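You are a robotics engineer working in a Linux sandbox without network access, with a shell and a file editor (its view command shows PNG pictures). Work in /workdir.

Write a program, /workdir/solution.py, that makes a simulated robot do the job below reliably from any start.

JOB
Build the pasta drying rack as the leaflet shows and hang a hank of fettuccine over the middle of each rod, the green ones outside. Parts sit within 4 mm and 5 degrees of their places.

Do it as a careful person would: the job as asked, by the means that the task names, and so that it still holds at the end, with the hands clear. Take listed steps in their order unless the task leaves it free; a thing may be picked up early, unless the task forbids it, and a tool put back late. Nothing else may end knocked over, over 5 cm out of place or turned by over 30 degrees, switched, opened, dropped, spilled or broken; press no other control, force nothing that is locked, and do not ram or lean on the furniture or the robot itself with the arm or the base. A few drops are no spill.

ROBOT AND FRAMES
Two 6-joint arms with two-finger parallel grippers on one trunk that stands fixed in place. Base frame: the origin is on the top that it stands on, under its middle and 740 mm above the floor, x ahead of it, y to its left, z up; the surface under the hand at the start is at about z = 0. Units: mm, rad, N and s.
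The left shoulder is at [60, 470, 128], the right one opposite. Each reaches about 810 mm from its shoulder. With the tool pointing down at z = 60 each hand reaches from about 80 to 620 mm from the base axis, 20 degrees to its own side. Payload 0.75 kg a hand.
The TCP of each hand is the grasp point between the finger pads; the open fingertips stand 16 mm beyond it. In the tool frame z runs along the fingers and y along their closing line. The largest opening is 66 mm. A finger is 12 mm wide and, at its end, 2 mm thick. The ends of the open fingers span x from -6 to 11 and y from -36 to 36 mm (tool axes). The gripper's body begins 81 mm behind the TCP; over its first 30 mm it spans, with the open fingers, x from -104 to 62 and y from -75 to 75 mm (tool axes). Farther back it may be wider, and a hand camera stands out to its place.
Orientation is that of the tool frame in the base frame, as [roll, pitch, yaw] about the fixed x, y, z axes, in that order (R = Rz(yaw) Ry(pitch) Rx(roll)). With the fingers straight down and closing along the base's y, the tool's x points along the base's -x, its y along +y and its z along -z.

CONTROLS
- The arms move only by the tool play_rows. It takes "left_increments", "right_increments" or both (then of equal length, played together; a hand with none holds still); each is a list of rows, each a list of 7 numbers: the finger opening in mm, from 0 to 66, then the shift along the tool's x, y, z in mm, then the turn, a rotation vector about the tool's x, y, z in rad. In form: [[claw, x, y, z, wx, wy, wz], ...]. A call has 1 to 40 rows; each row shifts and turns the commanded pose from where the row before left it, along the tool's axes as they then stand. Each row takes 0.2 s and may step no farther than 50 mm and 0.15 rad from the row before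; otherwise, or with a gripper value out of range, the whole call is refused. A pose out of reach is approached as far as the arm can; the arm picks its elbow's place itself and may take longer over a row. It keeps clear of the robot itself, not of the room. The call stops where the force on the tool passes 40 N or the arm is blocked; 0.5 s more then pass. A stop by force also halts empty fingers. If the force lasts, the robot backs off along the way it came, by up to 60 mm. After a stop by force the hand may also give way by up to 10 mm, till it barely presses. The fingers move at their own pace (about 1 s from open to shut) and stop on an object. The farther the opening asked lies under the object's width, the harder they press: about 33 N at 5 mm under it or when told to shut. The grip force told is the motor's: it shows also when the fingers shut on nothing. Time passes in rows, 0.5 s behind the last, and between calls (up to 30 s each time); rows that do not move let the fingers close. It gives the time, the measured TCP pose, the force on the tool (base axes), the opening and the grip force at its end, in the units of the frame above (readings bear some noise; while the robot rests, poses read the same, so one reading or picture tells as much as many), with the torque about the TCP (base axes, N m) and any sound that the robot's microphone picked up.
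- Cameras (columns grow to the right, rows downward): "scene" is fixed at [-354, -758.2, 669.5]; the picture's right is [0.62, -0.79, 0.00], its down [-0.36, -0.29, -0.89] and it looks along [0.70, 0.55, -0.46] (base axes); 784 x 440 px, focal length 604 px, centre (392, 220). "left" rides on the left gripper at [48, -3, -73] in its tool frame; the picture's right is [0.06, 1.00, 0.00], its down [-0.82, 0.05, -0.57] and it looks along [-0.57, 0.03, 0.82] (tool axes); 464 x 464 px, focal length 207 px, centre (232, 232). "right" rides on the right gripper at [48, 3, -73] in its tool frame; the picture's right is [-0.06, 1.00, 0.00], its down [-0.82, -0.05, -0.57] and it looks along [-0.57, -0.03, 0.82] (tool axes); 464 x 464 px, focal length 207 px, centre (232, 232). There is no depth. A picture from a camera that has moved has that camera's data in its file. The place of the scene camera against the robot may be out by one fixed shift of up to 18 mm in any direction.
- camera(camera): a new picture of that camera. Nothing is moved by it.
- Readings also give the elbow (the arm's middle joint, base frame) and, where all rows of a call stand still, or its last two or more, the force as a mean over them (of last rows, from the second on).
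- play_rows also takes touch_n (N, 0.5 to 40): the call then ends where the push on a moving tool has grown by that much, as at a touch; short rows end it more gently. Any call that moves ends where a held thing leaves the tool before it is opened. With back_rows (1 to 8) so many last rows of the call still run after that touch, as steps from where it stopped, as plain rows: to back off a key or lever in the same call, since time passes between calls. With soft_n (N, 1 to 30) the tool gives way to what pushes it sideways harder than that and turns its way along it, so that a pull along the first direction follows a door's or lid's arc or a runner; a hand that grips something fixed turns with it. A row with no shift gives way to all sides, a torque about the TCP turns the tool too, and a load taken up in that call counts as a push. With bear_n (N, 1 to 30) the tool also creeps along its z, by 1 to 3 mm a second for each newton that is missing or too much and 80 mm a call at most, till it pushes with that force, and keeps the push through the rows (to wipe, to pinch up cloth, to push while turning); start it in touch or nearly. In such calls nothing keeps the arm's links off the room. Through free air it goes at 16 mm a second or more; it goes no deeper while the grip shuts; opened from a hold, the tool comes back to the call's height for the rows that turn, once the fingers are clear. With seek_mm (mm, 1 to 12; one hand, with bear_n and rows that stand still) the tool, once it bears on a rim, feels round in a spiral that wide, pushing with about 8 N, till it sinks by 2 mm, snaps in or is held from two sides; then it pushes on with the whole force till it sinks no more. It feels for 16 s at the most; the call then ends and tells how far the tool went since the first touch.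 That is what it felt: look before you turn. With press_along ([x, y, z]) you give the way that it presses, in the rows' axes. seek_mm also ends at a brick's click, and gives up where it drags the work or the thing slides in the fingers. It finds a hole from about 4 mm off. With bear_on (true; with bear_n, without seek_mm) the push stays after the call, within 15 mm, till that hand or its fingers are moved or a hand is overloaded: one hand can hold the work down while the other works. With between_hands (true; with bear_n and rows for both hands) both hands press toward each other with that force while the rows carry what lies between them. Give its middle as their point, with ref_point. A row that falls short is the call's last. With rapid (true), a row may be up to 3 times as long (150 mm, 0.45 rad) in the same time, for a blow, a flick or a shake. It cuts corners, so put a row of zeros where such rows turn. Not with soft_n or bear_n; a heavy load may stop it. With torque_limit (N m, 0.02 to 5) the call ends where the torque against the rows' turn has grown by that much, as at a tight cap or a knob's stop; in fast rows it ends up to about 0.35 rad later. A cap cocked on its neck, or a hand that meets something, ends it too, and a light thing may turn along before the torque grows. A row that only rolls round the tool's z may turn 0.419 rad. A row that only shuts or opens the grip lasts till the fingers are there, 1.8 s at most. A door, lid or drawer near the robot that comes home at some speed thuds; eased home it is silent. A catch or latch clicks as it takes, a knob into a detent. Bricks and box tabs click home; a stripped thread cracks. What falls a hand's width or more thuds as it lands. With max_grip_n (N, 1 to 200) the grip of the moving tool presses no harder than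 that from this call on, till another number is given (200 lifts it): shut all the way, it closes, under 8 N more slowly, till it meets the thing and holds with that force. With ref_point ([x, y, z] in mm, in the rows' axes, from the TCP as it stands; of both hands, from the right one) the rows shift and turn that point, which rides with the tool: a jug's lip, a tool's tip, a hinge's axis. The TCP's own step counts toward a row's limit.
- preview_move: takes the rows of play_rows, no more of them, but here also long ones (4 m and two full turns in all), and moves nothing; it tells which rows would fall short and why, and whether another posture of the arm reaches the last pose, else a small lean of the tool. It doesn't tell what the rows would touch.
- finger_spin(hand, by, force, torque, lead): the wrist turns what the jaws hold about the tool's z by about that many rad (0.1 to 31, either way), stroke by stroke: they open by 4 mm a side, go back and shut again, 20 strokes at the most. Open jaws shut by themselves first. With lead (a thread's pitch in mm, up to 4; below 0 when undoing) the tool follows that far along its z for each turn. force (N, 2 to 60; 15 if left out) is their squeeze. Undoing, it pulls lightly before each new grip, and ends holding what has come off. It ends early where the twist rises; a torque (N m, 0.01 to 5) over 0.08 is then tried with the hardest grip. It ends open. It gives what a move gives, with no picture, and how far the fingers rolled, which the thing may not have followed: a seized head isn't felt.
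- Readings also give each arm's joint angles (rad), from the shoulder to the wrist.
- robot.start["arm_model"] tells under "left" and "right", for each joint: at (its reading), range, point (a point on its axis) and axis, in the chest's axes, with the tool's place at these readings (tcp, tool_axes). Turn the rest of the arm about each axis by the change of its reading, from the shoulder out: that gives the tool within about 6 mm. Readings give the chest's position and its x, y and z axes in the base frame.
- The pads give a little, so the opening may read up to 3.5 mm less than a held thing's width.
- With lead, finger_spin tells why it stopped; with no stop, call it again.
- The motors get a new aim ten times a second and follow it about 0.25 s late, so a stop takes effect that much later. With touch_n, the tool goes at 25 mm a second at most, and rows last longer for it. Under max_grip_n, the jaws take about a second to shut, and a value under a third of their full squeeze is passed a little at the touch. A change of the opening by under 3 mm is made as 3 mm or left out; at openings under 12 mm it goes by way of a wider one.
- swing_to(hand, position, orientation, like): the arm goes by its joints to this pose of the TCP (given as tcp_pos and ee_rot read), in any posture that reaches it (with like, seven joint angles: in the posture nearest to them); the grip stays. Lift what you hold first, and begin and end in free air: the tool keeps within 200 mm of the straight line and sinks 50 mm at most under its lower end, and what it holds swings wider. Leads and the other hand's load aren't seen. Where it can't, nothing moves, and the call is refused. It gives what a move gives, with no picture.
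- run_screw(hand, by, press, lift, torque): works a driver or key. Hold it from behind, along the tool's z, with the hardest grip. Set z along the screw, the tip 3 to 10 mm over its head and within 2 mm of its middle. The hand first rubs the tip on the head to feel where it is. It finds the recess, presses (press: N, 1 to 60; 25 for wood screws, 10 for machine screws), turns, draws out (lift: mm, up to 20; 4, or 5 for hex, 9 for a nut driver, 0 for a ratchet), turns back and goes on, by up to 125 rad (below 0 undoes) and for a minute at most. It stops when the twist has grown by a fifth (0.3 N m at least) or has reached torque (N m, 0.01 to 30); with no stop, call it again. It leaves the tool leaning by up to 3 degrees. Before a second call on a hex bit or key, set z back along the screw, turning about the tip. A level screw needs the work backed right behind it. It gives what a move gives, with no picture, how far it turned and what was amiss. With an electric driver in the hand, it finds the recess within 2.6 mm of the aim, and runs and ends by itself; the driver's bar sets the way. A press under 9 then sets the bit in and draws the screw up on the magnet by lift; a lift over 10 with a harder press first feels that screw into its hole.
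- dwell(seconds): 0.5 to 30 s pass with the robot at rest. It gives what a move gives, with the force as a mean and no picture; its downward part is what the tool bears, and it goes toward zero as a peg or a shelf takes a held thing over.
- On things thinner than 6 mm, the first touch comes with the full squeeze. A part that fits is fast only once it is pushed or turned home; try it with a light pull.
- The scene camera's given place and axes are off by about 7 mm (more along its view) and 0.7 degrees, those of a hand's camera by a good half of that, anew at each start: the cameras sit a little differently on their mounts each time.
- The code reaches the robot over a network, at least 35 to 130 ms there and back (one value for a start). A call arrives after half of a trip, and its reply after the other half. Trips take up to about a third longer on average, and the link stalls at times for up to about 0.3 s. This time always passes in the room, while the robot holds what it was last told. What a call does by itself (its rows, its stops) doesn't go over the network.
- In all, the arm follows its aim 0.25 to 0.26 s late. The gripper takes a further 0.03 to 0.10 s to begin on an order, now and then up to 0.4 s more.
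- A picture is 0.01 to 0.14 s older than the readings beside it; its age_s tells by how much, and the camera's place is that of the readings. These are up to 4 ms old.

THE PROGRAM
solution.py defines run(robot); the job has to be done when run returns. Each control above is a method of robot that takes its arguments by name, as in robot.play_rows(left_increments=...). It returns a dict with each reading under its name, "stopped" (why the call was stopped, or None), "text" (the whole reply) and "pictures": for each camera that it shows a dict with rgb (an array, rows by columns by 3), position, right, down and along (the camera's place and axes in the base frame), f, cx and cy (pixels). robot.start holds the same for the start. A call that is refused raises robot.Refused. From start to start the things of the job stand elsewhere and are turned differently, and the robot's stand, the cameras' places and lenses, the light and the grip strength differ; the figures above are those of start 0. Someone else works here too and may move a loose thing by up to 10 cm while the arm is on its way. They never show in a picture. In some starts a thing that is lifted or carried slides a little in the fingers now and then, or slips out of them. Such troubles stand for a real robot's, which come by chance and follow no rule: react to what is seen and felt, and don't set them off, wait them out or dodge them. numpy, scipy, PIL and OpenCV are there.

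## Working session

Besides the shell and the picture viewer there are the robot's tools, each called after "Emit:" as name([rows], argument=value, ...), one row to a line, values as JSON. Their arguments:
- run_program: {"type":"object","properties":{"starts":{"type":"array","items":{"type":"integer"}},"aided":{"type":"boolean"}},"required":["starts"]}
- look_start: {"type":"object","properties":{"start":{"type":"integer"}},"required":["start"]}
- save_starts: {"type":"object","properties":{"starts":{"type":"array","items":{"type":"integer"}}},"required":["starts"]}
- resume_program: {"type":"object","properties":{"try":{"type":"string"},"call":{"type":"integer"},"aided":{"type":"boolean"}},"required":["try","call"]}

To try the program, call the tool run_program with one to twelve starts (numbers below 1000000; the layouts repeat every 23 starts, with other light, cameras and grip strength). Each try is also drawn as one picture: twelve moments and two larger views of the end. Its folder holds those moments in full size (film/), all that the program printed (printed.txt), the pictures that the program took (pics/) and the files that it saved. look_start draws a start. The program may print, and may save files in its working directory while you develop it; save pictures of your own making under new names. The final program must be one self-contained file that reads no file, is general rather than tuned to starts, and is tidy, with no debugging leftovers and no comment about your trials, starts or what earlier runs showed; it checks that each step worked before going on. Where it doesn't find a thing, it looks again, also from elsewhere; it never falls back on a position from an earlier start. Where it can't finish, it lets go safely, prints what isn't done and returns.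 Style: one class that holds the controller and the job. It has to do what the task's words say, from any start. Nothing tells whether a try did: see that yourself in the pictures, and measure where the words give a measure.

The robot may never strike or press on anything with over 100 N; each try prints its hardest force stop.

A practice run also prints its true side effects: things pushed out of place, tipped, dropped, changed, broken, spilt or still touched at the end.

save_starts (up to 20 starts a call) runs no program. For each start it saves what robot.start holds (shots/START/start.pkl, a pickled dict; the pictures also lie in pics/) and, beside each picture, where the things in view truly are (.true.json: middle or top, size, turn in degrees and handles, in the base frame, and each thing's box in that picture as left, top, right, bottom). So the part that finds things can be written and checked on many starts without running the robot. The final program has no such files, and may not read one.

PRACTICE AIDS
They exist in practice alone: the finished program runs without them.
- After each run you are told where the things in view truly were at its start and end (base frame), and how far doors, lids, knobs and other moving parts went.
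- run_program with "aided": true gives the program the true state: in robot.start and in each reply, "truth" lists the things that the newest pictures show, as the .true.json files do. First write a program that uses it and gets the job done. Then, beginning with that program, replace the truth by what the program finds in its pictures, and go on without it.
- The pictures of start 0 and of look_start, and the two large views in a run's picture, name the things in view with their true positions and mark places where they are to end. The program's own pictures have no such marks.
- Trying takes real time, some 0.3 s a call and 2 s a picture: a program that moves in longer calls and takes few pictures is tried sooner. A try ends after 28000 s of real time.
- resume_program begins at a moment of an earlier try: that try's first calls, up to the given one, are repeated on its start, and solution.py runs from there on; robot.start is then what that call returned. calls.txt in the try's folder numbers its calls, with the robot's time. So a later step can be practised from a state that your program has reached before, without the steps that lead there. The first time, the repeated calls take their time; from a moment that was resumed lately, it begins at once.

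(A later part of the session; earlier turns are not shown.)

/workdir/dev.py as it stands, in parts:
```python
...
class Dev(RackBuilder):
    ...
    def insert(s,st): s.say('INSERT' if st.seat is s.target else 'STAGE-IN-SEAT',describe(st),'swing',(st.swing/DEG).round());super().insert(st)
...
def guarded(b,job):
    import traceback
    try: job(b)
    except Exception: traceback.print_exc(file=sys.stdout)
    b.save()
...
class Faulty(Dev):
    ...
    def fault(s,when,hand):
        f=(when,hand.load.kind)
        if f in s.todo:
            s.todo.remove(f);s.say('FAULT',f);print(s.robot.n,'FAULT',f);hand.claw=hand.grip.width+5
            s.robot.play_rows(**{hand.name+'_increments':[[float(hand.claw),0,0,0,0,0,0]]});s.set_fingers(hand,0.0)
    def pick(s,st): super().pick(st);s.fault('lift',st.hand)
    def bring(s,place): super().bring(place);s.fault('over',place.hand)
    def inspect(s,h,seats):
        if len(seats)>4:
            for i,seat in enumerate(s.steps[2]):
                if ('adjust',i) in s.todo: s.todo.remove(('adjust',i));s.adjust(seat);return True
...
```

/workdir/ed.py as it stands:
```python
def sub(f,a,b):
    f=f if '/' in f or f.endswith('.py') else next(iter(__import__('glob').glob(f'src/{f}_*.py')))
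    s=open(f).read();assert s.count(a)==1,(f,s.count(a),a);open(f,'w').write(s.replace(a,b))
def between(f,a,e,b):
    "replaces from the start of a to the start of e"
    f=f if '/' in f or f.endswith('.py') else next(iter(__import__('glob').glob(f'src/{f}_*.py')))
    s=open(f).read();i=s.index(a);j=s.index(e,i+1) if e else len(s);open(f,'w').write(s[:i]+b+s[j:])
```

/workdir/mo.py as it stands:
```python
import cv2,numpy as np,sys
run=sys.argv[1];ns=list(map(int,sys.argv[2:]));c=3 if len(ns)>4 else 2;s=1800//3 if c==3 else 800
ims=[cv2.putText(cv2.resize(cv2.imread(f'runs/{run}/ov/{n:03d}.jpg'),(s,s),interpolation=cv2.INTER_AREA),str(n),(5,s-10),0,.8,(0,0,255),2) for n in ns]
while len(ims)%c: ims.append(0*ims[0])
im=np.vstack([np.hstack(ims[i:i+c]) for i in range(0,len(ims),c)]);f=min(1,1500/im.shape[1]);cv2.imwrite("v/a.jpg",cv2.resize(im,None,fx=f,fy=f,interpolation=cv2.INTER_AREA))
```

```bash
cd /workdir; (timeout 400 python3 tb.py 0 > o1.txt & timeout 400 python3 tb.py 1 > o2.txt; wait); cat o1.txt o2.txt | cut -c1-120 | tail -12; wc -l o1.txt o2.txt
python3 - <<'E'
from ed import *
sub('dev.py',"""    def bring(s,place): super().bring(place);s.fault('over',place.hand)
""","""    def bring(s,place): super().bring(place);s.fault('over',place.hand)
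    def hover(s,place,*a): super().hover(place,*a);s.fault('hover',place.hand)
    def ease_home(s,place,*a): s.fault('in',place.hand);return super().ease_home(place,*a)
""")
E
cat > solution.py <<'E'
import sys;sys.path.insert(0,'/workdir')
from dev import *
Faulty.plans=[[('hover','rod'),('in','yellow hank')],[],[('hover','bar'),('over','green hank')],[],[('in','post'),('hover','yellow hank')],[('in','bar'),('in','rod')]]
def run(robot): guarded(Faulty(robot),full)
E
: > counter
```

```text
030_start118 5 r 1.12/0.83/1.17 1.14/0.87/1.17 (327,196,5 y-92 t2) 4.9
030_start118 16 p 1.09/0.70/1.11 1.09/0.71/1.11 (321,-366,2 y-89 t6) 5.2
030_start119 5 r 1.20/0.84/1.22 1.26/0.87/1.18 (326,239,13 y-94 t5) 5.0
030_start120 5 r 1.20/0.83/1.11 1.20/0.83/1.11 (332,244,3 y-88 t6) 4.9
030_start120 16 p 1.15/0.75/1.20 1.16/0.76/1.20 (326,-345,-7 y-87 t3) 5.0
031_start121 14 p 1.26/0.86/0.94 1.26/0.86/0.92 (328,-325,14 y-94 t1) 5.0
031_start122 7 r 1.28/0.88/1.20 1.28/0.88/1.20 (318,132,7 y-94 t2) 4.9
031_start122 18 p 1.19/0.79/1.21 1.19/0.79/1.21 (340,-402,15 y-104 t2) 5.0
031_start123 7 r 1.25/0.85/1.16 1.26/0.86/1.16 (333,142,9 y-91 t1) 5.0
031_start123 18 p 1.24/0.84/1.21 1.24/0.84/1.21 (339,-430,17 y-92 t1) 5.4
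031_start124 14 p 1.20/0.80/0.82 1.21/0.81/0.83 (323,-341,9 y-87 t2) 5.3
031_start125 5 r 1.22/0.85/1.19 1.25/0.85/1.21 (338,242,9 y-92 t2) 5.2
  40 o1.txt
  39 o2.txt
  79 total
```

Emit:
run_program(starts=[145,146,147,148,149,150,151,152,153,154,155,156], aided=true)

```text
start 145: the program ran to its end; ended at 1002 s after 608 calls; force stops 0; side effects: none; picture: runs/033_start145/film.png
truly, at the start (base frame, mm): drying rack base middle [325.0, -141.0, 12.0], turned 13.0 degrees; rack post middle [417.0, 165.0, 101.0], turned -90.0 degrees; notched arm middle [343.0, -318.0, 17.0], turned -101.0 degrees; rack post middle [417.0, 70.0, 101.0], turned -90.0 degrees; notched arm middle [331.0, -377.0, 17.0], turned -101.0 degrees; drying rod middle [230.0, 145.0, 22.0], turned -90.0 degrees; spinach fettuccine hank middle [227.0, -447.0, 59.0], turned -101.0 degrees; drying rod middle [273.0, 145.0, 22.0], turned -90.0 degrees; egg fettuccine hank middle [285.0, -458.0, 59.0], turned -101.0 degrees; drying rod middle [316.0, 145.0, 22.0], turned -90.0 degrees; egg fettuccine hank middle [403.0, -480.0, 59.0], turned -101.0 degrees; drying rod middle [359.0, 145.0, 22.0], turned -90.0 degrees; spinach fettuccine hank middle [344.0, -469.0, 59.0], turned -101.0 degrees; pasta tray middle [326.0, -405.0, 12.0], turned -101.0 degrees; leaflet middle [615.0, -472.0, 133.0], turned -92.0 degrees; rod tray middle [325.0, 145.0, 11.0], turned -90.0 degrees
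truly, at the end (base frame, mm): drying rack base middle [326.0, -141.0, 12.0], turned 13.0 degrees; rack post middle [418.0, -121.0, 101.0], turned -78.0 degrees; notched arm middle [233.0, -162.0, 182.0], turned 13.0 degrees; rack post middle [233.0, -162.0, 101.0], turned -77.0 degrees; notched arm middle [418.0, -120.0, 182.0], turned 12.0 degrees; drying rod middle [343.0, -219.0, 189.0], turned -167.0 degrees; spinach fettuccine hank middle [309.0, -63.0, 143.0], turned 13.0 degrees; drying rod middle [310.0, -63.0, 189.0], turned 13.0 degrees; egg fettuccine hank middle [332.0, -170.0, 143.0], turned 13.0 degrees; drying rod middle [319.0, -112.0, 189.0], turned -167.0 degrees; egg fettuccine hank middle [319.0, -112.0, 143.0], turned -167.0 degrees; drying rod middle [332.0, -170.0, 189.0], turned 13.0 degrees; spinach fettuccine hank middle [345.0, -219.0, 143.0], turned -167.0 degrees; pasta tray middle [326.0, -405.0, 12.0], turned -101.0 degrees; leaflet middle [615.0, -472.0, 133.0], turned -92.0 degrees; rod tray middle [325.0, 145.0, 11.0], turned -90.0 degrees
plan [('hover', 'bar'), ('over', 'green hank')]
130 Trouble: the post does not go into its place
178 Trouble: the bar is not where it was
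180 find bar
206 FAULT ('hover', 'bar')
208 Trouble: the bar has left the right hand
212 find bar
364 adjust rod
393 redo
520 FAULT ('over', 'green hank')
  !! 521 play_rows None ['heard: thud']
522 Trouble: the green hank has left the right hand
526 find green hank
575 adjust green hank
The rack is built and the pasta hangs on it.
JUDGE ro1/0/0 ro2/0/0 ro0/0/0 ro1/0/0 ye1/0/0 ye0/0/0 ba1/0/0 ba1/1/0 po1/1/0 po1/0/0 gr1/0/0 gr1/0/0

start 146: the program ran to its end; ended at 687 s after 431 calls; force stops 0; side effects: none; picture: runs/033_start146/film.png
truly, at the start (base frame, mm): drying rack base middle [301.0, -181.0, 12.0], turned 169.0 degrees; rack post middle [417.0, 165.0, 101.0], turned -90.0 degrees; notched arm middle [325.0, -347.0, 17.0], turned -90.0 degrees; rack post middle [417.0, 70.0, 101.0], turned -90.0 degrees; notched arm middle [325.0, -407.0, 17.0], turned -90.0 degrees; drying rod middle [230.0, 145.0, 22.0], turned -90.0 degrees; spinach fettuccine hank middle [235.0, -495.0, 59.0], turned -90.0 degrees; drying rod middle [273.0, 145.0, 22.0], turned -90.0 degrees; egg fettuccine hank middle [295.0, -495.0, 59.0], turned -90.0 degrees; drying rod middle [316.0, 145.0, 22.0], turned -90.0 degrees; egg fettuccine hank middle [415.0, -495.0, 59.0], turned -90.0 degrees; drying rod middle [359.0, 145.0, 22.0], turned -90.0 degrees; spinach fettuccine hank middle [355.0, -495.0, 59.0], turned -90.0 degrees; pasta tray middle [325.0, -435.0, 12.0], turned -90.0 degrees; leaflet middle [610.0, -480.0, 133.0], turned -90.0 degrees; rod tray middle [325.0, 145.0, 11.0], turned -90.0 degrees
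truly, at the end (base frame, mm): drying rack base middle [301.0, -182.0, 12.0], turned 169.0 degrees; rack post middle [208.0, -163.0, 101.0], turned -101.0 degrees; notched arm middle [208.0, -163.0, 182.0], turned -11.0 degrees; rack post middle [394.0, -200.0, 101.0], turned 169.0 degrees; notched arm middle [394.0, -200.0, 182.0], turned -12.0 degrees; drying rod middle [294.0, -211.0, 189.0], turned 169.0 degrees; spinach fettuccine hank middle [318.0, -104.0, 143.0], turned 169.0 degrees; drying rod middle [305.0, -152.0, 189.0], turned -11.0 degrees; egg fettuccine hank middle [305.0, -152.0, 143.0], turned -11.0 degrees; drying rod middle [285.0, -260.0, 189.0], turned 169.0 degrees; egg fettuccine hank middle [295.0, -211.0, 143.0], turned -11.0 degrees; drying rod middle [317.0, -104.0, 189.0], turned 169.0 degrees; spinach fettuccine hank middle [286.0, -260.0, 143.0], turned 169.0 degrees; pasta tray middle [325.0, -435.0, 12.0], turned -90.0 degrees; leaflet middle [610.0, -480.0, 133.0], turned -90.0 degrees; rod tray middle [325.0, 145.0, 11.0], turned -90.0 degrees
plan []
The rack is built and the pasta hangs on it.
JUDGE ro1/0/0 ro2/0/0 ro1/0/0 ro1/0/0 ye2/0/0 ye1/0/0 ba1/0/0 ba0/1/0 po1/0/0 po0/0/0 gr2/0/0 gr1/0/0

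start 147: the program ran to its end; ended at 1158 s after 499 calls; force stops 0; side effects: none; picture: runs/033_start147/film.png
truly, at the start (base frame, mm): drying rack base middle [371.0, -29.0, 12.0], turned 156.0 degrees; rack post middle [417.0, 265.0, 101.0], turned -90.0 degrees; notched arm middle [325.0, -247.0, 17.0], turned -90.0 degrees; rack post middle [417.0, 170.0, 101.0], turned -90.0 degrees; notched arm middle [369.0, -186.0, 13.0], turned 95.0 degrees; drying rod middle [230.0, 245.0, 22.0], turned -90.0 degrees; spinach fettuccine hank middle [235.0, -395.0, 59.0], turned -90.0 degrees; drying rod middle [273.0, 245.0, 22.0], turned -90.0 degrees; egg fettuccine hank middle [295.0, -395.0, 59.0], turned -90.0 degrees; drying rod middle [316.0, 245.0, 22.0], turned -90.0 degrees; egg fettuccine hank middle [415.0, -395.0, 59.0], turned -90.0 degrees; drying rod middle [359.0, 245.0, 22.0], turned -90.0 degrees; spinach fettuccine hank middle [355.0, -395.0, 59.0], turned -90.0 degrees; pasta tray middle [325.0, -335.0, 12.0], turned -90.0 degrees; rod tray middle [325.0, 245.0, 11.0], turned -90.0 degrees; leaflet middle [610.0, -380.0, 133.0], turned -90.0 degrees
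truly, at the end (base frame, mm): drying rack base middle [371.0, -29.0, 12.0], turned 156.0 degrees; rack post middle [284.0, 9.0, 101.0], turned -114.0 degrees; notched arm middle [458.0, -67.0, 182.0], turned 156.0 degrees; rack post middle [458.0, -68.0, 101.0], turned -24.0 degrees; notched arm middle [284.0, 9.0, 182.0], turned 156.0 degrees; drying rod middle [360.0, -57.0, 189.0], turned 156.0 degrees; spinach fettuccine hank middle [235.0, -395.0, 59.0], turned -90.0 degrees; drying rod middle [404.0, 43.0, 189.0], turned -24.0 degrees; egg fettuccine hank middle [295.0, -395.0, 59.0], turned -90.0 degrees; drying rod middle [339.0, -102.0, 189.0], turned 156.0 degrees; egg fettuccine hank middle [415.0, -395.0, 59.0], turned -90.0 degrees; drying rod middle [354.0, -144.0, 9.0], turned 164.0 degrees; spinach fettuccine hank middle [355.0, -395.0, 59.0], turned -90.0 degrees; pasta tray middle [325.0, -335.0, 12.0], turned -90.0 degrees; rod tray middle [324.0, 245.0, 11.0], turned -90.0 degrees; leaflet middle [610.0, -380.0, 133.0], turned -90.0 degrees
plan [('hover', 'rod'), ('in', 'yellow hank')]
35 find bar
190 FAULT ('hover', 'rod')
  !! 191 play_rows None ['heard: thud']
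192 Trouble: the rod has left the left hand
196 find rod
298 Trouble: no grip takes a rod to its place
300 find rod
311 Trouble: no grip takes a rod to its place
313 find rod
324 Trouble: no grip takes a rod to its place
326 find rod
338 Trouble: no grip takes a rod to its place
340 find rod
352 Trouble: no grip takes a rod to its place
354 find rod
365 Trouble: no grip takes a rod to its place
367 find rod
378 Trouble: no grip takes a rod to its place
380 find rod
391 Trouble: no grip takes a rod to its place
393 find rod
404 Trouble: no grip takes a rod to its place
406 find rod
417 Trouble: no grip takes a rod to its place
419 find rod
430 Trouble: no grip takes a rod to its place
432 find rod
443 Trouble: no grip takes a rod to its place
445 find rod
456 Trouble: no grip takes a rod to its place
458 find rod
469 Trouble: no grip takes a rod to its place
471 find rod
482 Trouble: no grip takes a rod to its place
484 find rod
Not done: a rod is not placed; a yellow hank is not placed; a yellow hank is not placed; a green hank is not placed; a green hank is not placed.
JUDGE ro1/0/0 ro1/0/0 ro1/0/0 ro180/8/0 ye355/24/0 ye353/24/0 ba1/0/0 ba1/0/0 po1/0/0 po0/0/0 gr322/24/0 gr305/24/0

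start 148: the program ran to its end; ended at 712 s after 437 calls; force stops 0; side effects: none; picture: runs/033_start148/film.png
truly, at the start (base frame, mm): drying rack base middle [298.0, -57.0, 12.0], turned -1.0 degrees; rack post middle [417.0, 265.0, 101.0], turned -90.0 degrees; notched arm middle [324.0, -251.0, 17.0], turned -92.0 degrees; rack post middle [417.0, 170.0, 101.0], turned -90.0 degrees; notched arm middle [322.0, -311.0, 17.0], turned -92.0 degrees; drying rod middle [230.0, 245.0, 22.0], turned -90.0 degrees; spinach fettuccine hank middle [229.0, -396.0, 59.0], turned -92.0 degrees; drying rod middle [273.0, 245.0, 22.0], turned -90.0 degrees; egg fettuccine hank middle [289.0, -398.0, 59.0], turned -92.0 degrees; drying rod middle [316.0, 245.0, 22.0], turned -90.0 degrees; egg fettuccine hank middle [409.0, -402.0, 59.0], turned -92.0 degrees; drying rod middle [359.0, 245.0, 22.0], turned -90.0 degrees; spinach fettuccine hank middle [349.0, -400.0, 59.0], turned -92.0 degrees; rod tray middle [325.0, 245.0, 11.0], turned -90.0 degrees; pasta tray middle [321.0, -339.0, 12.0], turned -92.0 degrees; leaflet middle [610.0, -380.0, 133.0], turned -90.0 degrees
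truly, at the end (base frame, mm): drying rack base middle [298.0, -57.0, 12.0], turned -1.0 degrees; rack post middle [393.0, -59.0, 101.0], turned -91.0 degrees; notched arm middle [204.0, -54.0, 182.0], turned 179.0 degrees; rack post middle [204.0, -54.0, 101.0], turned -91.0 degrees; notched arm middle [393.0, -59.0, 182.0], turned -1.0 degrees; drying rod middle [300.0, -26.0, 189.0], turned -1.0 degrees; spinach fettuccine hank middle [296.0, -137.0, 143.0], turned -1.0 degrees; drying rod middle [300.0, 24.0, 189.0], turned 179.0 degrees; egg fettuccine hank middle [297.0, -87.0, 143.0], turned 179.0 degrees; drying rod middle [296.0, -87.0, 189.0], turned 179.0 degrees; egg fettuccine hank middle [300.0, -26.0, 143.0], turned 179.0 degrees; drying rod middle [298.0, -137.0, 189.0], turned 179.0 degrees; spinach fettuccine hank middle [301.0, 24.0, 143.0], turned 179.0 degrees; pasta tray middle [321.0, -339.0, 12.0], turned -92.0 degrees; rod tray middle [325.0, 245.0, 11.0], turned -90.0 degrees; leaflet middle [610.0, -380.0, 133.0], turned -90.0 degrees
plan [('hover', 'bar'), ('over', 'green hank')]
115 FAULT ('hover', 'bar')
117 Trouble: the bar has left the right hand
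121 find bar
379 FAULT ('over', 'green hank')
381 Trouble: the green hank has left the right hand
385 find green hank
The rack is built and the pasta hangs on it.
JUDGE ro2/0/0 ro1/0/0 ro1/0/0 ro1/0/0 ye0/0/0 ye2/0/0 ba2/0/0 ba0/0/0 po0/0/0 po2/0/0 gr1/0/0 gr2/0/0

start 149: the program ran to its end; ended at 875 s after 581 calls; force stops 0; side effects: none; picture: runs/033_start149/film.png
truly, at the start (base frame, mm): drying rack base middle [276.0, -26.0, 12.0], turned -26.0 degrees; rack post middle [417.0, 265.0, 101.0], turned -90.0 degrees; notched arm middle [331.0, -220.0, 17.0], turned -92.0 degrees; rack post middle [417.0, 170.0, 101.0], turned -90.0 degrees; notched arm middle [329.0, -280.0, 17.0], turned -92.0 degrees; drying rod middle [230.0, 245.0, 22.0], turned -90.0 degrees; spinach fettuccine hank middle [236.0, -365.0, 59.0], turned -92.0 degrees; drying rod middle [273.0, 245.0, 22.0], turned -90.0 degrees; egg fettuccine hank middle [292.0, -328.0, 59.0], turned -169.0 degrees; drying rod middle [316.0, 245.0, 22.0], turned -90.0 degrees; egg fettuccine hank middle [416.0, -371.0, 59.0], turned -92.0 degrees; drying rod middle [359.0, 245.0, 22.0], turned -90.0 degrees; spinach fettuccine hank middle [356.0, -369.0, 59.0], turned -92.0 degrees; rod tray middle [325.0, 245.0, 11.0], turned -90.0 degrees; pasta tray middle [328.0, -308.0, 12.0], turned -92.0 degrees; leaflet middle [610.0, -383.0, 133.0], turned -90.0 degrees
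truly, at the end (base frame, mm): drying rack base middle [276.0, -26.0, 12.0], turned -26.0 degrees; rack post middle [191.0, 17.0, 101.0], turned -116.0 degrees; notched arm middle [361.0, -67.0, 182.0], turned 153.0 degrees; rack post middle [361.0, -68.0, 101.0], turned -117.0 degrees; notched arm middle [191.0, 17.0, 182.0], turned 153.0 degrees; drying rod middle [289.0, 2.0, 189.0], turned 154.0 degrees; spinach fettuccine hank middle [240.0, -97.0, 143.0], turned 154.0 degrees; drying rod middle [262.0, -52.0, 189.0], turned 154.0 degrees; egg fettuccine hank middle [290.0, 3.0, 143.0], turned -26.0 degrees; drying rod middle [312.0, 46.0, 189.0], turned 154.0 degrees; egg fettuccine hank middle [262.0, -51.0, 143.0], turned -26.0 degrees; drying rod middle [240.0, -97.0, 189.0], turned 154.0 degrees; spinach fettuccine hank middle [312.0, 46.0, 143.0], turned -26.0 degrees; pasta tray middle [328.0, -308.0, 12.0], turned -92.0 degrees; rod tray middle [325.0, 245.0, 11.0], turned -90.0 degrees; leaflet middle [610.0, -383.0, 133.0], turned -90.0 degrees
plan []
33 find yellow hank
266 adjust rod
293 adjust rod
319 adjust rod
525 adjust green hank
551 adjust rod
The rack is built and the pasta hangs on it.
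JUDGE ro1/0/0 ro1/0/0 ro1/0/0 ro1/0/0 ye2/0/1 ye2/0/0 ba1/1/0 ba1/1/0 po1/0/0 po1/1/0 gr1/0/0 gr1/0/0

start 150: the program ran to its end; ended at 709 s after 436 calls; force stops 0; side effects: none; picture: runs/033_start150/film.png
truly, at the start (base frame, mm): drying rack base middle [249.0, -47.0, 12.0], turned 20.0 degrees; rack post middle [417.0, 265.0, 101.0], turned -90.0 degrees; notched arm middle [332.0, -232.0, 17.0], turned -95.0 degrees; rack post middle [417.0, 170.0, 101.0], turned -90.0 degrees; notched arm middle [327.0, -291.0, 17.0], turned -95.0 degrees; drying rod middle [230.0, 245.0, 22.0], turned -90.0 degrees; spinach fettuccine hank middle [229.0, -371.0, 59.0], turned -95.0 degrees; drying rod middle [273.0, 245.0, 22.0], turned -90.0 degrees; egg fettuccine hank middle [289.0, -376.0, 59.0], turned -95.0 degrees; drying rod middle [316.0, 245.0, 22.0], turned -90.0 degrees; egg fettuccine hank middle [409.0, -387.0, 59.0], turned -95.0 degrees; drying rod middle [359.0, 245.0, 22.0], turned -90.0 degrees; spinach fettuccine hank middle [349.0, -382.0, 59.0], turned -95.0 degrees; pasta tray middle [324.0, -319.0, 12.0], turned -95.0 degrees; leaflet middle [613.0, -282.0, 133.0], turned -92.0 degrees; rod tray middle [325.0, 245.0, 11.0], turned -90.0 degrees
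truly, at the end (base frame, mm): drying rack base middle [249.0, -46.0, 12.0], turned 19.0 degrees; rack post middle [338.0, -14.0, 101.0], turned -70.0 degrees; notched arm middle [159.0, -77.0, 182.0], turned -160.0 degrees; rack post middle [159.0, -77.0, 101.0], turned 110.0 degrees; notched arm middle [338.0, -14.0, 182.0], turned 20.0 degrees; drying rod middle [237.0, -18.0, 189.0], turned 19.0 degrees; spinach fettuccine hank middle [221.0, 30.0, 143.0], turned 19.0 degrees; drying rod middle [259.0, -75.0, 189.0], turned 19.0 degrees; egg fettuccine hank middle [236.0, -18.0, 143.0], turned 19.0 degrees; drying rod middle [277.0, -121.0, 189.0], turned 19.0 degrees; egg fettuccine hank middle [258.0, -74.0, 143.0], turned -161.0 degrees; drying rod middle [222.0, 30.0, 189.0], turned -161.0 degrees; spinach fettuccine hank middle [275.0, -121.0, 143.0], turned 19.0 degrees; pasta tray middle [324.0, -319.0, 12.0], turned -95.0 degrees; rod tray middle [324.0, 245.0, 11.0], turned -90.0 degrees; leaflet middle [613.0, -282.0, 133.0], turned -92.0 degrees
plan [('in', 'bar'), ('in', 'rod')]
114 FAULT ('in', 'bar')
116 Trouble: the bar has left the right hand
120 find bar
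181 FAULT ('in', 'rod')
The rack is built and the pasta hangs on it.
JUDGE ro2/0/0 ro1/0/0 ro2/0/0 ro1/0/0 ye3/0/0 ye1/0/1 ba0/1/0 ba1/1/0 po1/1/0 po0/1/0 gr2/0/0 gr1/0/0

start 151: the program ran to its end; ended at 888 s after 509 calls; force stops 0; side effects: none; picture: runs/033_start151/film.png
truly, at the start (base frame, mm): drying rack base middle [367.0, -35.0, 12.0], turned -16.0 degrees; rack post middle [415.0, 278.0, 101.0], turned -85.0 degrees; notched arm middle [325.0, -247.0, 17.0], turned -90.0 degrees; rack post middle [423.0, 183.0, 101.0], turned -85.0 degrees; notched arm middle [325.0, -307.0, 17.0], turned -90.0 degrees; drying rod middle [230.0, 242.0, 22.0], turned -85.0 degrees; spinach fettuccine hank middle [235.0, -395.0, 59.0], turned -90.0 degrees; drying rod middle [273.0, 245.0, 22.0], turned -85.0 degrees; egg fettuccine hank middle [295.0, -395.0, 59.0], turned -90.0 degrees; drying rod middle [316.0, 249.0, 22.0], turned -85.0 degrees; egg fettuccine hank middle [493.0, -396.0, 39.0], turned -90.0 degrees; drying rod middle [359.0, 253.0, 22.0], turned -85.0 degrees; spinach fettuccine hank middle [355.0, -395.0, 59.0], turned -90.0 degrees; pasta tray middle [325.0, -335.0, 12.0], turned -90.0 degrees; leaflet middle [610.0, -380.0, 133.0], turned -90.0 degrees; rod tray middle [325.0, 250.0, 11.0], turned -85.0 degrees
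truly, at the end (base frame, mm): drying rack base middle [367.0, -35.0, 12.0], turned -16.0 degrees; rack post middle [276.0, -9.0, 101.0], turned -106.0 degrees; notched arm middle [459.0, -60.0, 182.0], turned 164.0 degrees; rack post middle [459.0, -61.0, 101.0], turned -16.0 degrees; notched arm middle [276.0, -9.0, 182.0], turned -16.0 degrees; drying rod middle [375.0, -5.0, 189.0], turned 164.0 degrees; spinach fettuccine hank middle [387.0, 44.0, 143.0], turned 164.0 degrees; drying rod middle [388.0, 43.0, 189.0], turned 164.0 degrees; egg fettuccine hank middle [358.0, -63.0, 143.0], turned 164.0 degrees; drying rod middle [357.0, -63.0, 189.0], turned 164.0 degrees; egg fettuccine hank middle [376.0, -6.0, 143.0], turned 164.0 degrees; drying rod middle [344.0, -111.0, 189.0], turned 164.0 degrees; spinach fettuccine hank middle [344.0, -111.0, 143.0], turned 164.0 degrees; pasta tray middle [325.0, -335.0, 12.0], turned -90.0 degrees; rod tray middle [325.0, 250.0, 11.0], turned -85.0 degrees; leaflet middle [610.0, -380.0, 133.0], turned -90.0 degrees
plan [('in', 'post'), ('hover', 'yellow hank')]
35 find yellow hank
66 FAULT ('in', 'post')
124 Trouble: the bar is not where it was
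126 find bar
328 FAULT ('hover', 'yellow hank')
330 Trouble: the yellow hank has left the right hand
334 find yellow hank
353 setdown yellow hank
399 adjust yellow hank
The rack is built and the pasta hangs on it.
JUDGE ro1/0/0 ro2/0/0 ro2/0/0 ro1/0/0 ye1/0/0 ye1/0/0 ba1/0/0 ba0/0/0 po0/0/0 po1/0/0 gr3/0/0 gr1/0/0

start 152: the program ran to its end; ended at 828 s after 532 calls; force stops 0; side effects: none; picture: runs/033_start152/film.png
truly, at the start (base frame, mm): drying rack base middle [281.0, -49.0, 12.0], turned 95.0 degrees; rack post middle [417.0, 265.0, 101.0], turned -90.0 degrees; notched arm middle [325.0, -247.0, 17.0], turned -90.0 degrees; rack post middle [417.0, 170.0, 101.0], turned -90.0 degrees; notched arm middle [325.0, -307.0, 17.0], turned -90.0 degrees; drying rod middle [230.0, 245.0, 22.0], turned -90.0 degrees; spinach fettuccine hank middle [235.0, -395.0, 59.0], turned -90.0 degrees; drying rod middle [273.0, 245.0, 22.0], turned -90.0 degrees; egg fettuccine hank middle [295.0, -395.0, 59.0], turned -90.0 degrees; drying rod middle [316.0, 245.0, 22.0], turned -90.0 degrees; egg fettuccine hank middle [415.0, -395.0, 59.0], turned -90.0 degrees; drying rod middle [359.0, 245.0, 22.0], turned -90.0 degrees; spinach fettuccine hank middle [355.0, -395.0, 59.0], turned -90.0 degrees; pasta tray middle [325.0, -335.0, 12.0], turned -90.0 degrees; rod tray middle [325.0, 245.0, 11.0], turned -90.0 degrees; leaflet middle [613.0, -373.0, 133.0], turned -91.0 degrees
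truly, at the end (base frame, mm): drying rack base middle [281.0, -49.0, 12.0], turned 95.0 degrees; rack post middle [290.0, -143.0, 101.0], turned -85.0 degrees; notched arm middle [290.0, -143.0, 182.0], turned -84.0 degrees; rack post middle [273.0, 46.0, 101.0], turned -175.0 degrees; notched arm middle [273.0, 46.0, 182.0], turned 95.0 degrees; drying rod middle [360.0, -40.0, 189.0], turned 95.0 degrees; spinach fettuccine hank middle [202.0, -54.0, 143.0], turned 95.0 degrees; drying rod middle [311.0, -47.0, 189.0], turned 95.0 degrees; egg fettuccine hank middle [311.0, -46.0, 143.0], turned -85.0 degrees; drying rod middle [202.0, -55.0, 189.0], turned 95.0 degrees; egg fettuccine hank middle [252.0, -52.0, 143.0], turned -85.0 degrees; drying rod middle [252.0, -52.0, 189.0], turned 95.0 degrees; spinach fettuccine hank middle [361.0, -41.0, 143.0], turned -85.0 degrees; pasta tray middle [325.0, -335.0, 12.0], turned -90.0 degrees; rod tray middle [325.0, 245.0, 11.0], turned -90.0 degrees; leaflet middle [613.0, -373.0, 133.0], turned -91.0 degrees
plan [('in', 'post'), ('hover', 'yellow hank')]
55 FAULT ('in', 'post')
281 adjust rod
323 FAULT ('hover', 'yellow hank')
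  !! 324 play_rows None ['heard: thud']
325 Trouble: the yellow hank has left the right hand
329 find yellow hank
378 adjust yellow hank
405 adjust rod
432 adjust yellow hank
The rack is built and the pasta hangs on it.
JUDGE ro2/0/0 ro1/0/0 ro1/0/0 ro1/0/0 ye0/0/0 ye1/0/0 ba1/1/0 ba0/0/0 po1/0/0 po0/0/0 gr2/0/0 gr1/0/0

start 153: the program ran to its end; ended at 726 s after 453 calls; force stops 0; side effects: none; picture: runs/033_start153/film.png
truly, at the start (base frame, mm): drying rack base middle [253.0, -43.0, 12.0], turned -96.0 degrees; rack post middle [422.0, 266.0, 101.0], turned -91.0 degrees; notched arm middle [326.0, -237.0, 17.0], turned -90.0 degrees; rack post middle [421.0, 171.0, 101.0], turned -91.0 degrees; notched arm middle [326.0, -297.0, 17.0], turned -90.0 degrees; drying rod middle [235.0, 249.0, 22.0], turned -91.0 degrees; spinach fettuccine hank middle [236.0, -385.0, 59.0], turned -90.0 degrees; drying rod middle [278.0, 248.0, 22.0], turned -91.0 degrees; egg fettuccine hank middle [296.0, -385.0, 59.0], turned -90.0 degrees; drying rod middle [321.0, 248.0, 22.0], turned -91.0 degrees; egg fettuccine hank middle [416.0, -385.0, 59.0], turned -90.0 degrees; drying rod middle [364.0, 247.0, 22.0], turned -91.0 degrees; spinach fettuccine hank middle [356.0, -385.0, 59.0], turned -90.0 degrees; rod tray middle [330.0, 248.0, 11.0], turned -91.0 degrees; pasta tray middle [326.0, -325.0, 12.0], turned -90.0 degrees
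truly, at the end (base frame, mm): drying rack base middle [253.0, -43.0, 12.0], turned -96.0 degrees; rack post middle [242.0, -137.0, 101.0], turned -96.0 degrees; notched arm middle [243.0, -137.0, 182.0], turned 84.0 degrees; rack post middle [264.0, 51.0, 101.0], turned -96.0 degrees; notched arm middle [264.0, 51.0, 182.0], turned 84.0 degrees; drying rod middle [332.0, -53.0, 189.0], turned 84.0 degrees; spinach fettuccine hank middle [332.0, -53.0, 143.0], turned 84.0 degrees; drying rod middle [174.0, -35.0, 189.0], turned 84.0 degrees; egg fettuccine hank middle [224.0, -38.0, 143.0], turned -96.0 degrees; drying rod middle [283.0, -47.0, 189.0], turned 84.0 degrees; egg fettuccine hank middle [283.0, -47.0, 143.0], turned 84.0 degrees; drying rod middle [223.0, -39.0, 189.0], turned 84.0 degrees; spinach fettuccine hank middle [174.0, -36.0, 143.0], turned -96.0 degrees; pasta tray middle [326.0, -325.0, 12.0], turned -90.0 degrees; rod tray middle [330.0, 248.0, 11.0], turned -91.0 degrees; leaflet middle [614.0, -429.0, 133.0], turned -88.0 degrees
plan [('in', 'bar'), ('in', 'rod')]
118 FAULT ('in', 'bar')
120 Trouble: the bar has left the right hand
124 find bar
184 FAULT ('in', 'rod')
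419 adjust green hank
The rack is built and the pasta hangs on it.
JUDGE ro2/0/0 ro1/0/0 ro1/0/0 ro1/0/0 ye2/0/0 ye1/0/0 ba0/0/0 ba1/0/0 po1/0/0 po1/0/0 gr2/0/0 gr1/0/0

start 154: the program ran to its end; ended at 862 s after 490 calls; force stops 0; side effects: none; picture: runs/033_start154/film.png
truly, at the start (base frame, mm): drying rack base middle [394.0, -52.0, 12.0], turned -75.0 degrees; rack post middle [417.0, 265.0, 101.0], turned -90.0 degrees; notched arm middle [327.0, -251.0, 17.0], turned -91.0 degrees; rack post middle [417.0, 170.0, 101.0], turned -90.0 degrees; notched arm middle [326.0, -311.0, 17.0], turned -91.0 degrees; drying rod middle [230.0, 245.0, 22.0], turned -90.0 degrees; spinach fettuccine hank middle [235.0, -397.0, 59.0], turned -91.0 degrees; drying rod middle [273.0, 245.0, 22.0], turned -90.0 degrees; egg fettuccine hank middle [295.0, -398.0, 59.0], turned -91.0 degrees; drying rod middle [316.0, 245.0, 22.0], turned -90.0 degrees; egg fettuccine hank middle [415.0, -400.0, 59.0], turned -91.0 degrees; drying rod middle [359.0, 245.0, 22.0], turned -90.0 degrees; spinach fettuccine hank middle [355.0, -399.0, 59.0], turned -91.0 degrees; pasta tray middle [326.0, -339.0, 12.0], turned -91.0 degrees; leaflet middle [614.0, -384.0, 133.0], turned -90.0 degrees; rod tray middle [325.0, 245.0, 11.0], turned -90.0 degrees
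truly, at the end (base frame, mm): drying rack base middle [393.0, -51.0, 12.0], turned -75.0 degrees; rack post middle [369.0, 40.0, 101.0], turned -75.0 degrees; notched arm middle [369.0, 40.0, 182.0], turned -75.0 degrees; rack post middle [417.0, -143.0, 101.0], turned -76.0 degrees; notched arm middle [417.0, -143.0, 182.0], turned 104.0 degrees; drying rod middle [315.0, -71.0, 189.0], turned 105.0 degrees; spinach fettuccine hank middle [316.0, -72.0, 143.0], turned 105.0 degrees; drying rod middle [471.0, -31.0, 189.0], turned -75.0 degrees; egg fettuccine hank middle [422.0, -44.0, 143.0], turned -75.0 degrees; drying rod middle [422.0, -44.0, 189.0], turned 105.0 degrees; egg fettuccine hank middle [364.0, -59.0, 143.0], turned 105.0 degrees; drying rod middle [364.0, -59.0, 189.0], turned 105.0 degrees; spinach fettuccine hank middle [471.0, -32.0, 143.0], turned -75.0 degrees; pasta tray middle [326.0, -339.0, 12.0], turned -91.0 degrees; rod tray middle [325.0, 245.0, 11.0], turned -90.0 degrees; leaflet middle [614.0, -384.0, 133.0], turned -90.0 degrees
plan [('hover', 'rod'), ('in', 'yellow hank')]
105 setdown bar
191 FAULT ('hover', 'rod')
193 Trouble: the rod has left the left hand
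197 find rod
286 adjust rod
  !! 319 play_rows stopped in row 8 (right hand): the held thing left the tool; the commanded pose is now the measured one []
319 Trouble: the right arm was stopped: stopped in row 8 (right hand): the held thing left the tool; the commanded pose is now the measured one
323 find yellow hank
352 FAULT ('in', 'yellow hank')
354 Trouble: the yellow hank has left the right hand
358 find yellow hank
The rack is built and the pasta hangs on it.
JUDGE ro1/0/0 ro1/0/0 ro1/0/0 ro0/0/0 ye1/0/0 ye0/0/0 ba1/0/0 ba1/1/0 po1/0/0 po1/1/0 gr0/0/0 gr2/0/0

start 155: the program ran to its end; ended at 692 s after 465 calls; force stops 0; side effects: none; picture: runs/033_start155/film.png
truly, at the start (base frame, mm): drying rack base middle [350.0, -48.0, 12.0], turned 125.0 degrees; rack post middle [417.0, 265.0, 101.0], turned -90.0 degrees; notched arm middle [323.0, -250.0, 17.0], turned -91.0 degrees; rack post middle [417.0, 170.0, 101.0], turned -90.0 degrees; notched arm middle [322.0, -310.0, 17.0], turned -91.0 degrees; drying rod middle [230.0, 245.0, 22.0], turned -90.0 degrees; spinach fettuccine hank middle [231.0, -397.0, 59.0], turned -91.0 degrees; drying rod middle [273.0, 245.0, 22.0], turned -90.0 degrees; egg fettuccine hank middle [291.0, -397.0, 59.0], turned -91.0 degrees; drying rod middle [316.0, 245.0, 22.0], turned -90.0 degrees; egg fettuccine hank middle [411.0, -398.0, 59.0], turned -91.0 degrees; drying rod middle [359.0, 245.0, 22.0], turned -90.0 degrees; spinach fettuccine hank middle [351.0, -398.0, 59.0], turned -91.0 degrees; rod tray middle [325.0, 245.0, 11.0], turned -90.0 degrees; pasta tray middle [322.0, -338.0, 12.0], turned -91.0 degrees; leaflet middle [610.0, -391.0, 133.0], turned -91.0 degrees
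truly, at the end (base frame, mm): drying rack base middle [350.0, -48.0, 12.0], turned 125.0 degrees; rack post middle [295.0, 30.0, 101.0], turned -144.0 degrees; notched arm middle [405.0, -125.0, 182.0], turned 125.0 degrees; rack post middle [405.0, -125.0, 101.0], turned -55.0 degrees; notched arm middle [295.0, 30.0, 182.0], turned 125.0 degrees; drying rod middle [285.0, -93.0, 189.0], turned 125.0 degrees; spinach fettuccine hank middle [284.0, -93.0, 143.0], turned 125.0 degrees; drying rod middle [414.0, 0.0, 189.0], turned 125.0 degrees; egg fettuccine hank middle [326.0, -65.0, 143.0], turned -55.0 degrees; drying rod middle [375.0, -30.0, 189.0], turned 125.0 degrees; egg fettuccine hank middle [375.0, -30.0, 143.0], turned -55.0 degrees; drying rod middle [326.0, -65.0, 189.0], turned 125.0 degrees; spinach fettuccine hank middle [415.0, 0.0, 143.0], turned -55.0 degrees; pasta tray middle [322.0, -338.0, 12.0], turned -91.0 degrees; rod tray middle [325.0, 245.0, 11.0], turned -90.0 degrees; leaflet middle [610.0, -391.0, 133.0], turned -91.0 degrees
plan []
258 adjust rod
286 adjust rod
The rack is built and the pasta hangs on it.
JUDGE ro1/0/0 ro3/0/0 ro1/0/0 ro1/0/0 ye1/0/0 ye1/0/0 ba1/0/0 ba1/0/0 po1/1/0 po1/0/0 gr1/0/0 gr2/0/0

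start 156: the program ran to its end; ended at 846 s after 508 calls; force stops 0; side effects: none; picture: runs/033_start156/film.png
truly, at the start (base frame, mm): drying rack base middle [333.0, -105.0, 12.0], turned 138.0 degrees; rack post middle [417.0, 215.0, 101.0], turned -90.0 degrees; notched arm middle [323.0, -316.0, 17.0], turned -92.0 degrees; rack post middle [417.0, 120.0, 101.0], turned -90.0 degrees; notched arm middle [320.0, -376.0, 17.0], turned -92.0 degrees; drying rod middle [230.0, 195.0, 22.0], turned -90.0 degrees; spinach fettuccine hank middle [228.0, -460.0, 59.0], turned -92.0 degrees; drying rod middle [273.0, 195.0, 22.0], turned -90.0 degrees; egg fettuccine hank middle [287.0, -463.0, 59.0], turned -92.0 degrees; drying rod middle [316.0, 195.0, 22.0], turned -90.0 degrees; egg fettuccine hank middle [407.0, -467.0, 59.0], turned -92.0 degrees; drying rod middle [359.0, 195.0, 22.0], turned -90.0 degrees; spinach fettuccine hank middle [347.0, -465.0, 59.0], turned -92.0 degrees; pasta tray middle [320.0, -404.0, 12.0], turned -92.0 degrees; leaflet middle [618.0, -414.0, 133.0], turned -90.0 degrees; rod tray middle [325.0, 195.0, 11.0], turned -90.0 degrees
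truly, at the end (base frame, mm): drying rack base middle [333.0, -106.0, 12.0], turned 138.0 degrees; rack post middle [262.0, -42.0, 101.0], turned -132.0 degrees; notched arm middle [404.0, -169.0, 182.0], turned -43.0 degrees; rack post middle [403.0, -169.0, 101.0], turned 137.0 degrees; notched arm middle [263.0, -42.0, 182.0], turned 138.0 degrees; drying rod middle [313.0, -127.0, 189.0], turned 138.0 degrees; spinach fettuccine hank middle [387.0, -45.0, 143.0], turned 138.0 degrees; drying rod middle [388.0, -46.0, 189.0], turned -42.0 degrees; egg fettuccine hank middle [353.0, -83.0, 143.0], turned -42.0 degrees; drying rod middle [354.0, -83.0, 189.0], turned 138.0 degrees; egg fettuccine hank middle [313.0, -127.0, 143.0], turned -42.0 degrees; drying rod middle [280.0, -164.0, 189.0], turned 138.0 degrees; spinach fettuccine hank middle [280.0, -165.0, 143.0], turned -42.0 degrees; pasta tray middle [320.0, -404.0, 12.0], turned -92.0 degrees; rod tray middle [325.0, 195.0, 11.0], turned -90.0 degrees; leaflet middle [618.0, -414.0, 133.0], turned -90.0 degrees
plan []
  !! 114 play_rows stopped in row 6 (right hand): the held thing left the tool; the commanded pose is now the measured one []
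114 Trouble: the right arm was stopped: stopped in row 6 (right hand): the held thing left the tool; the commanded pose is now the measured one
118 find bar
396 adjust rod
The rack is built and the pasta hangs on it.
JUDGE ro1/0/0 ro2/0/0 ro1/0/0 ro2/0/0 ye1/0/0 ye1/0/0 ba1/1/0 ba1/0/0 po1/0/0 po1/1/0 gr2/0/0 gr1/0/0
```

```bash
cd /workdir; sed -n 1,100p src/b_arm.py | sed -n '/FINGER/,$p' | head -60; grep -n -E 'FIND|found|TROUBLE' runs/033_start147/log.txt | head -12; python3 mo.py 033_start147 303 307 309 311
```

```text
FINGER_BALLS = finger_balls()
BODY_BALLS = np.vstack([beads((x, -63, -90), (x, 63, -90), 13) for x in (-5, 8)]
                       + [beads((25, 0, -86), (51, 0, -83), 8, 13)]
                       + [beads((-40, y, -122), (-86, y, -120), 21) for y in (-8, 8)]
                       + [beads((0, y, -125), (0, y, -200), 30) for y in (-8, 8)])
TRUNK_BALLS = beads((0, 0, 10), (-25, 0, 170), 62, 45)


def gripper_balls(opening):
    finger = FINGER_BALLS + [0, opening / 2, 0, 0]
    return np.vstack([finger, finger * [1, -1, 1, 1], BODY_BALLS])


def moved(T, balls):
34:35 FIND bar (331,-304,17 y-90 t0)
42:46 found (372,-185,13 y-84 t0)
156:192 TROUBLE the rod has left the left hand
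157:196 FIND rod (343,-99,215 y-23 t0)
166:207 found (359,-138,3 y-19 t4)
244:298 TROUBLE no grip takes a rod to its place
245:300 FIND rod (362,-152,-1 y-17 t3)
253:311 found (357,-141,8 y-16 t3)
254:311 TROUBLE no grip takes a rod to its place
255:313 FIND rod (357,-141,8 y-16 t3)
263:324 found (357,-141,8 y-16 t1)
264:324 TROUBLE no grip takes a rod to its place
```

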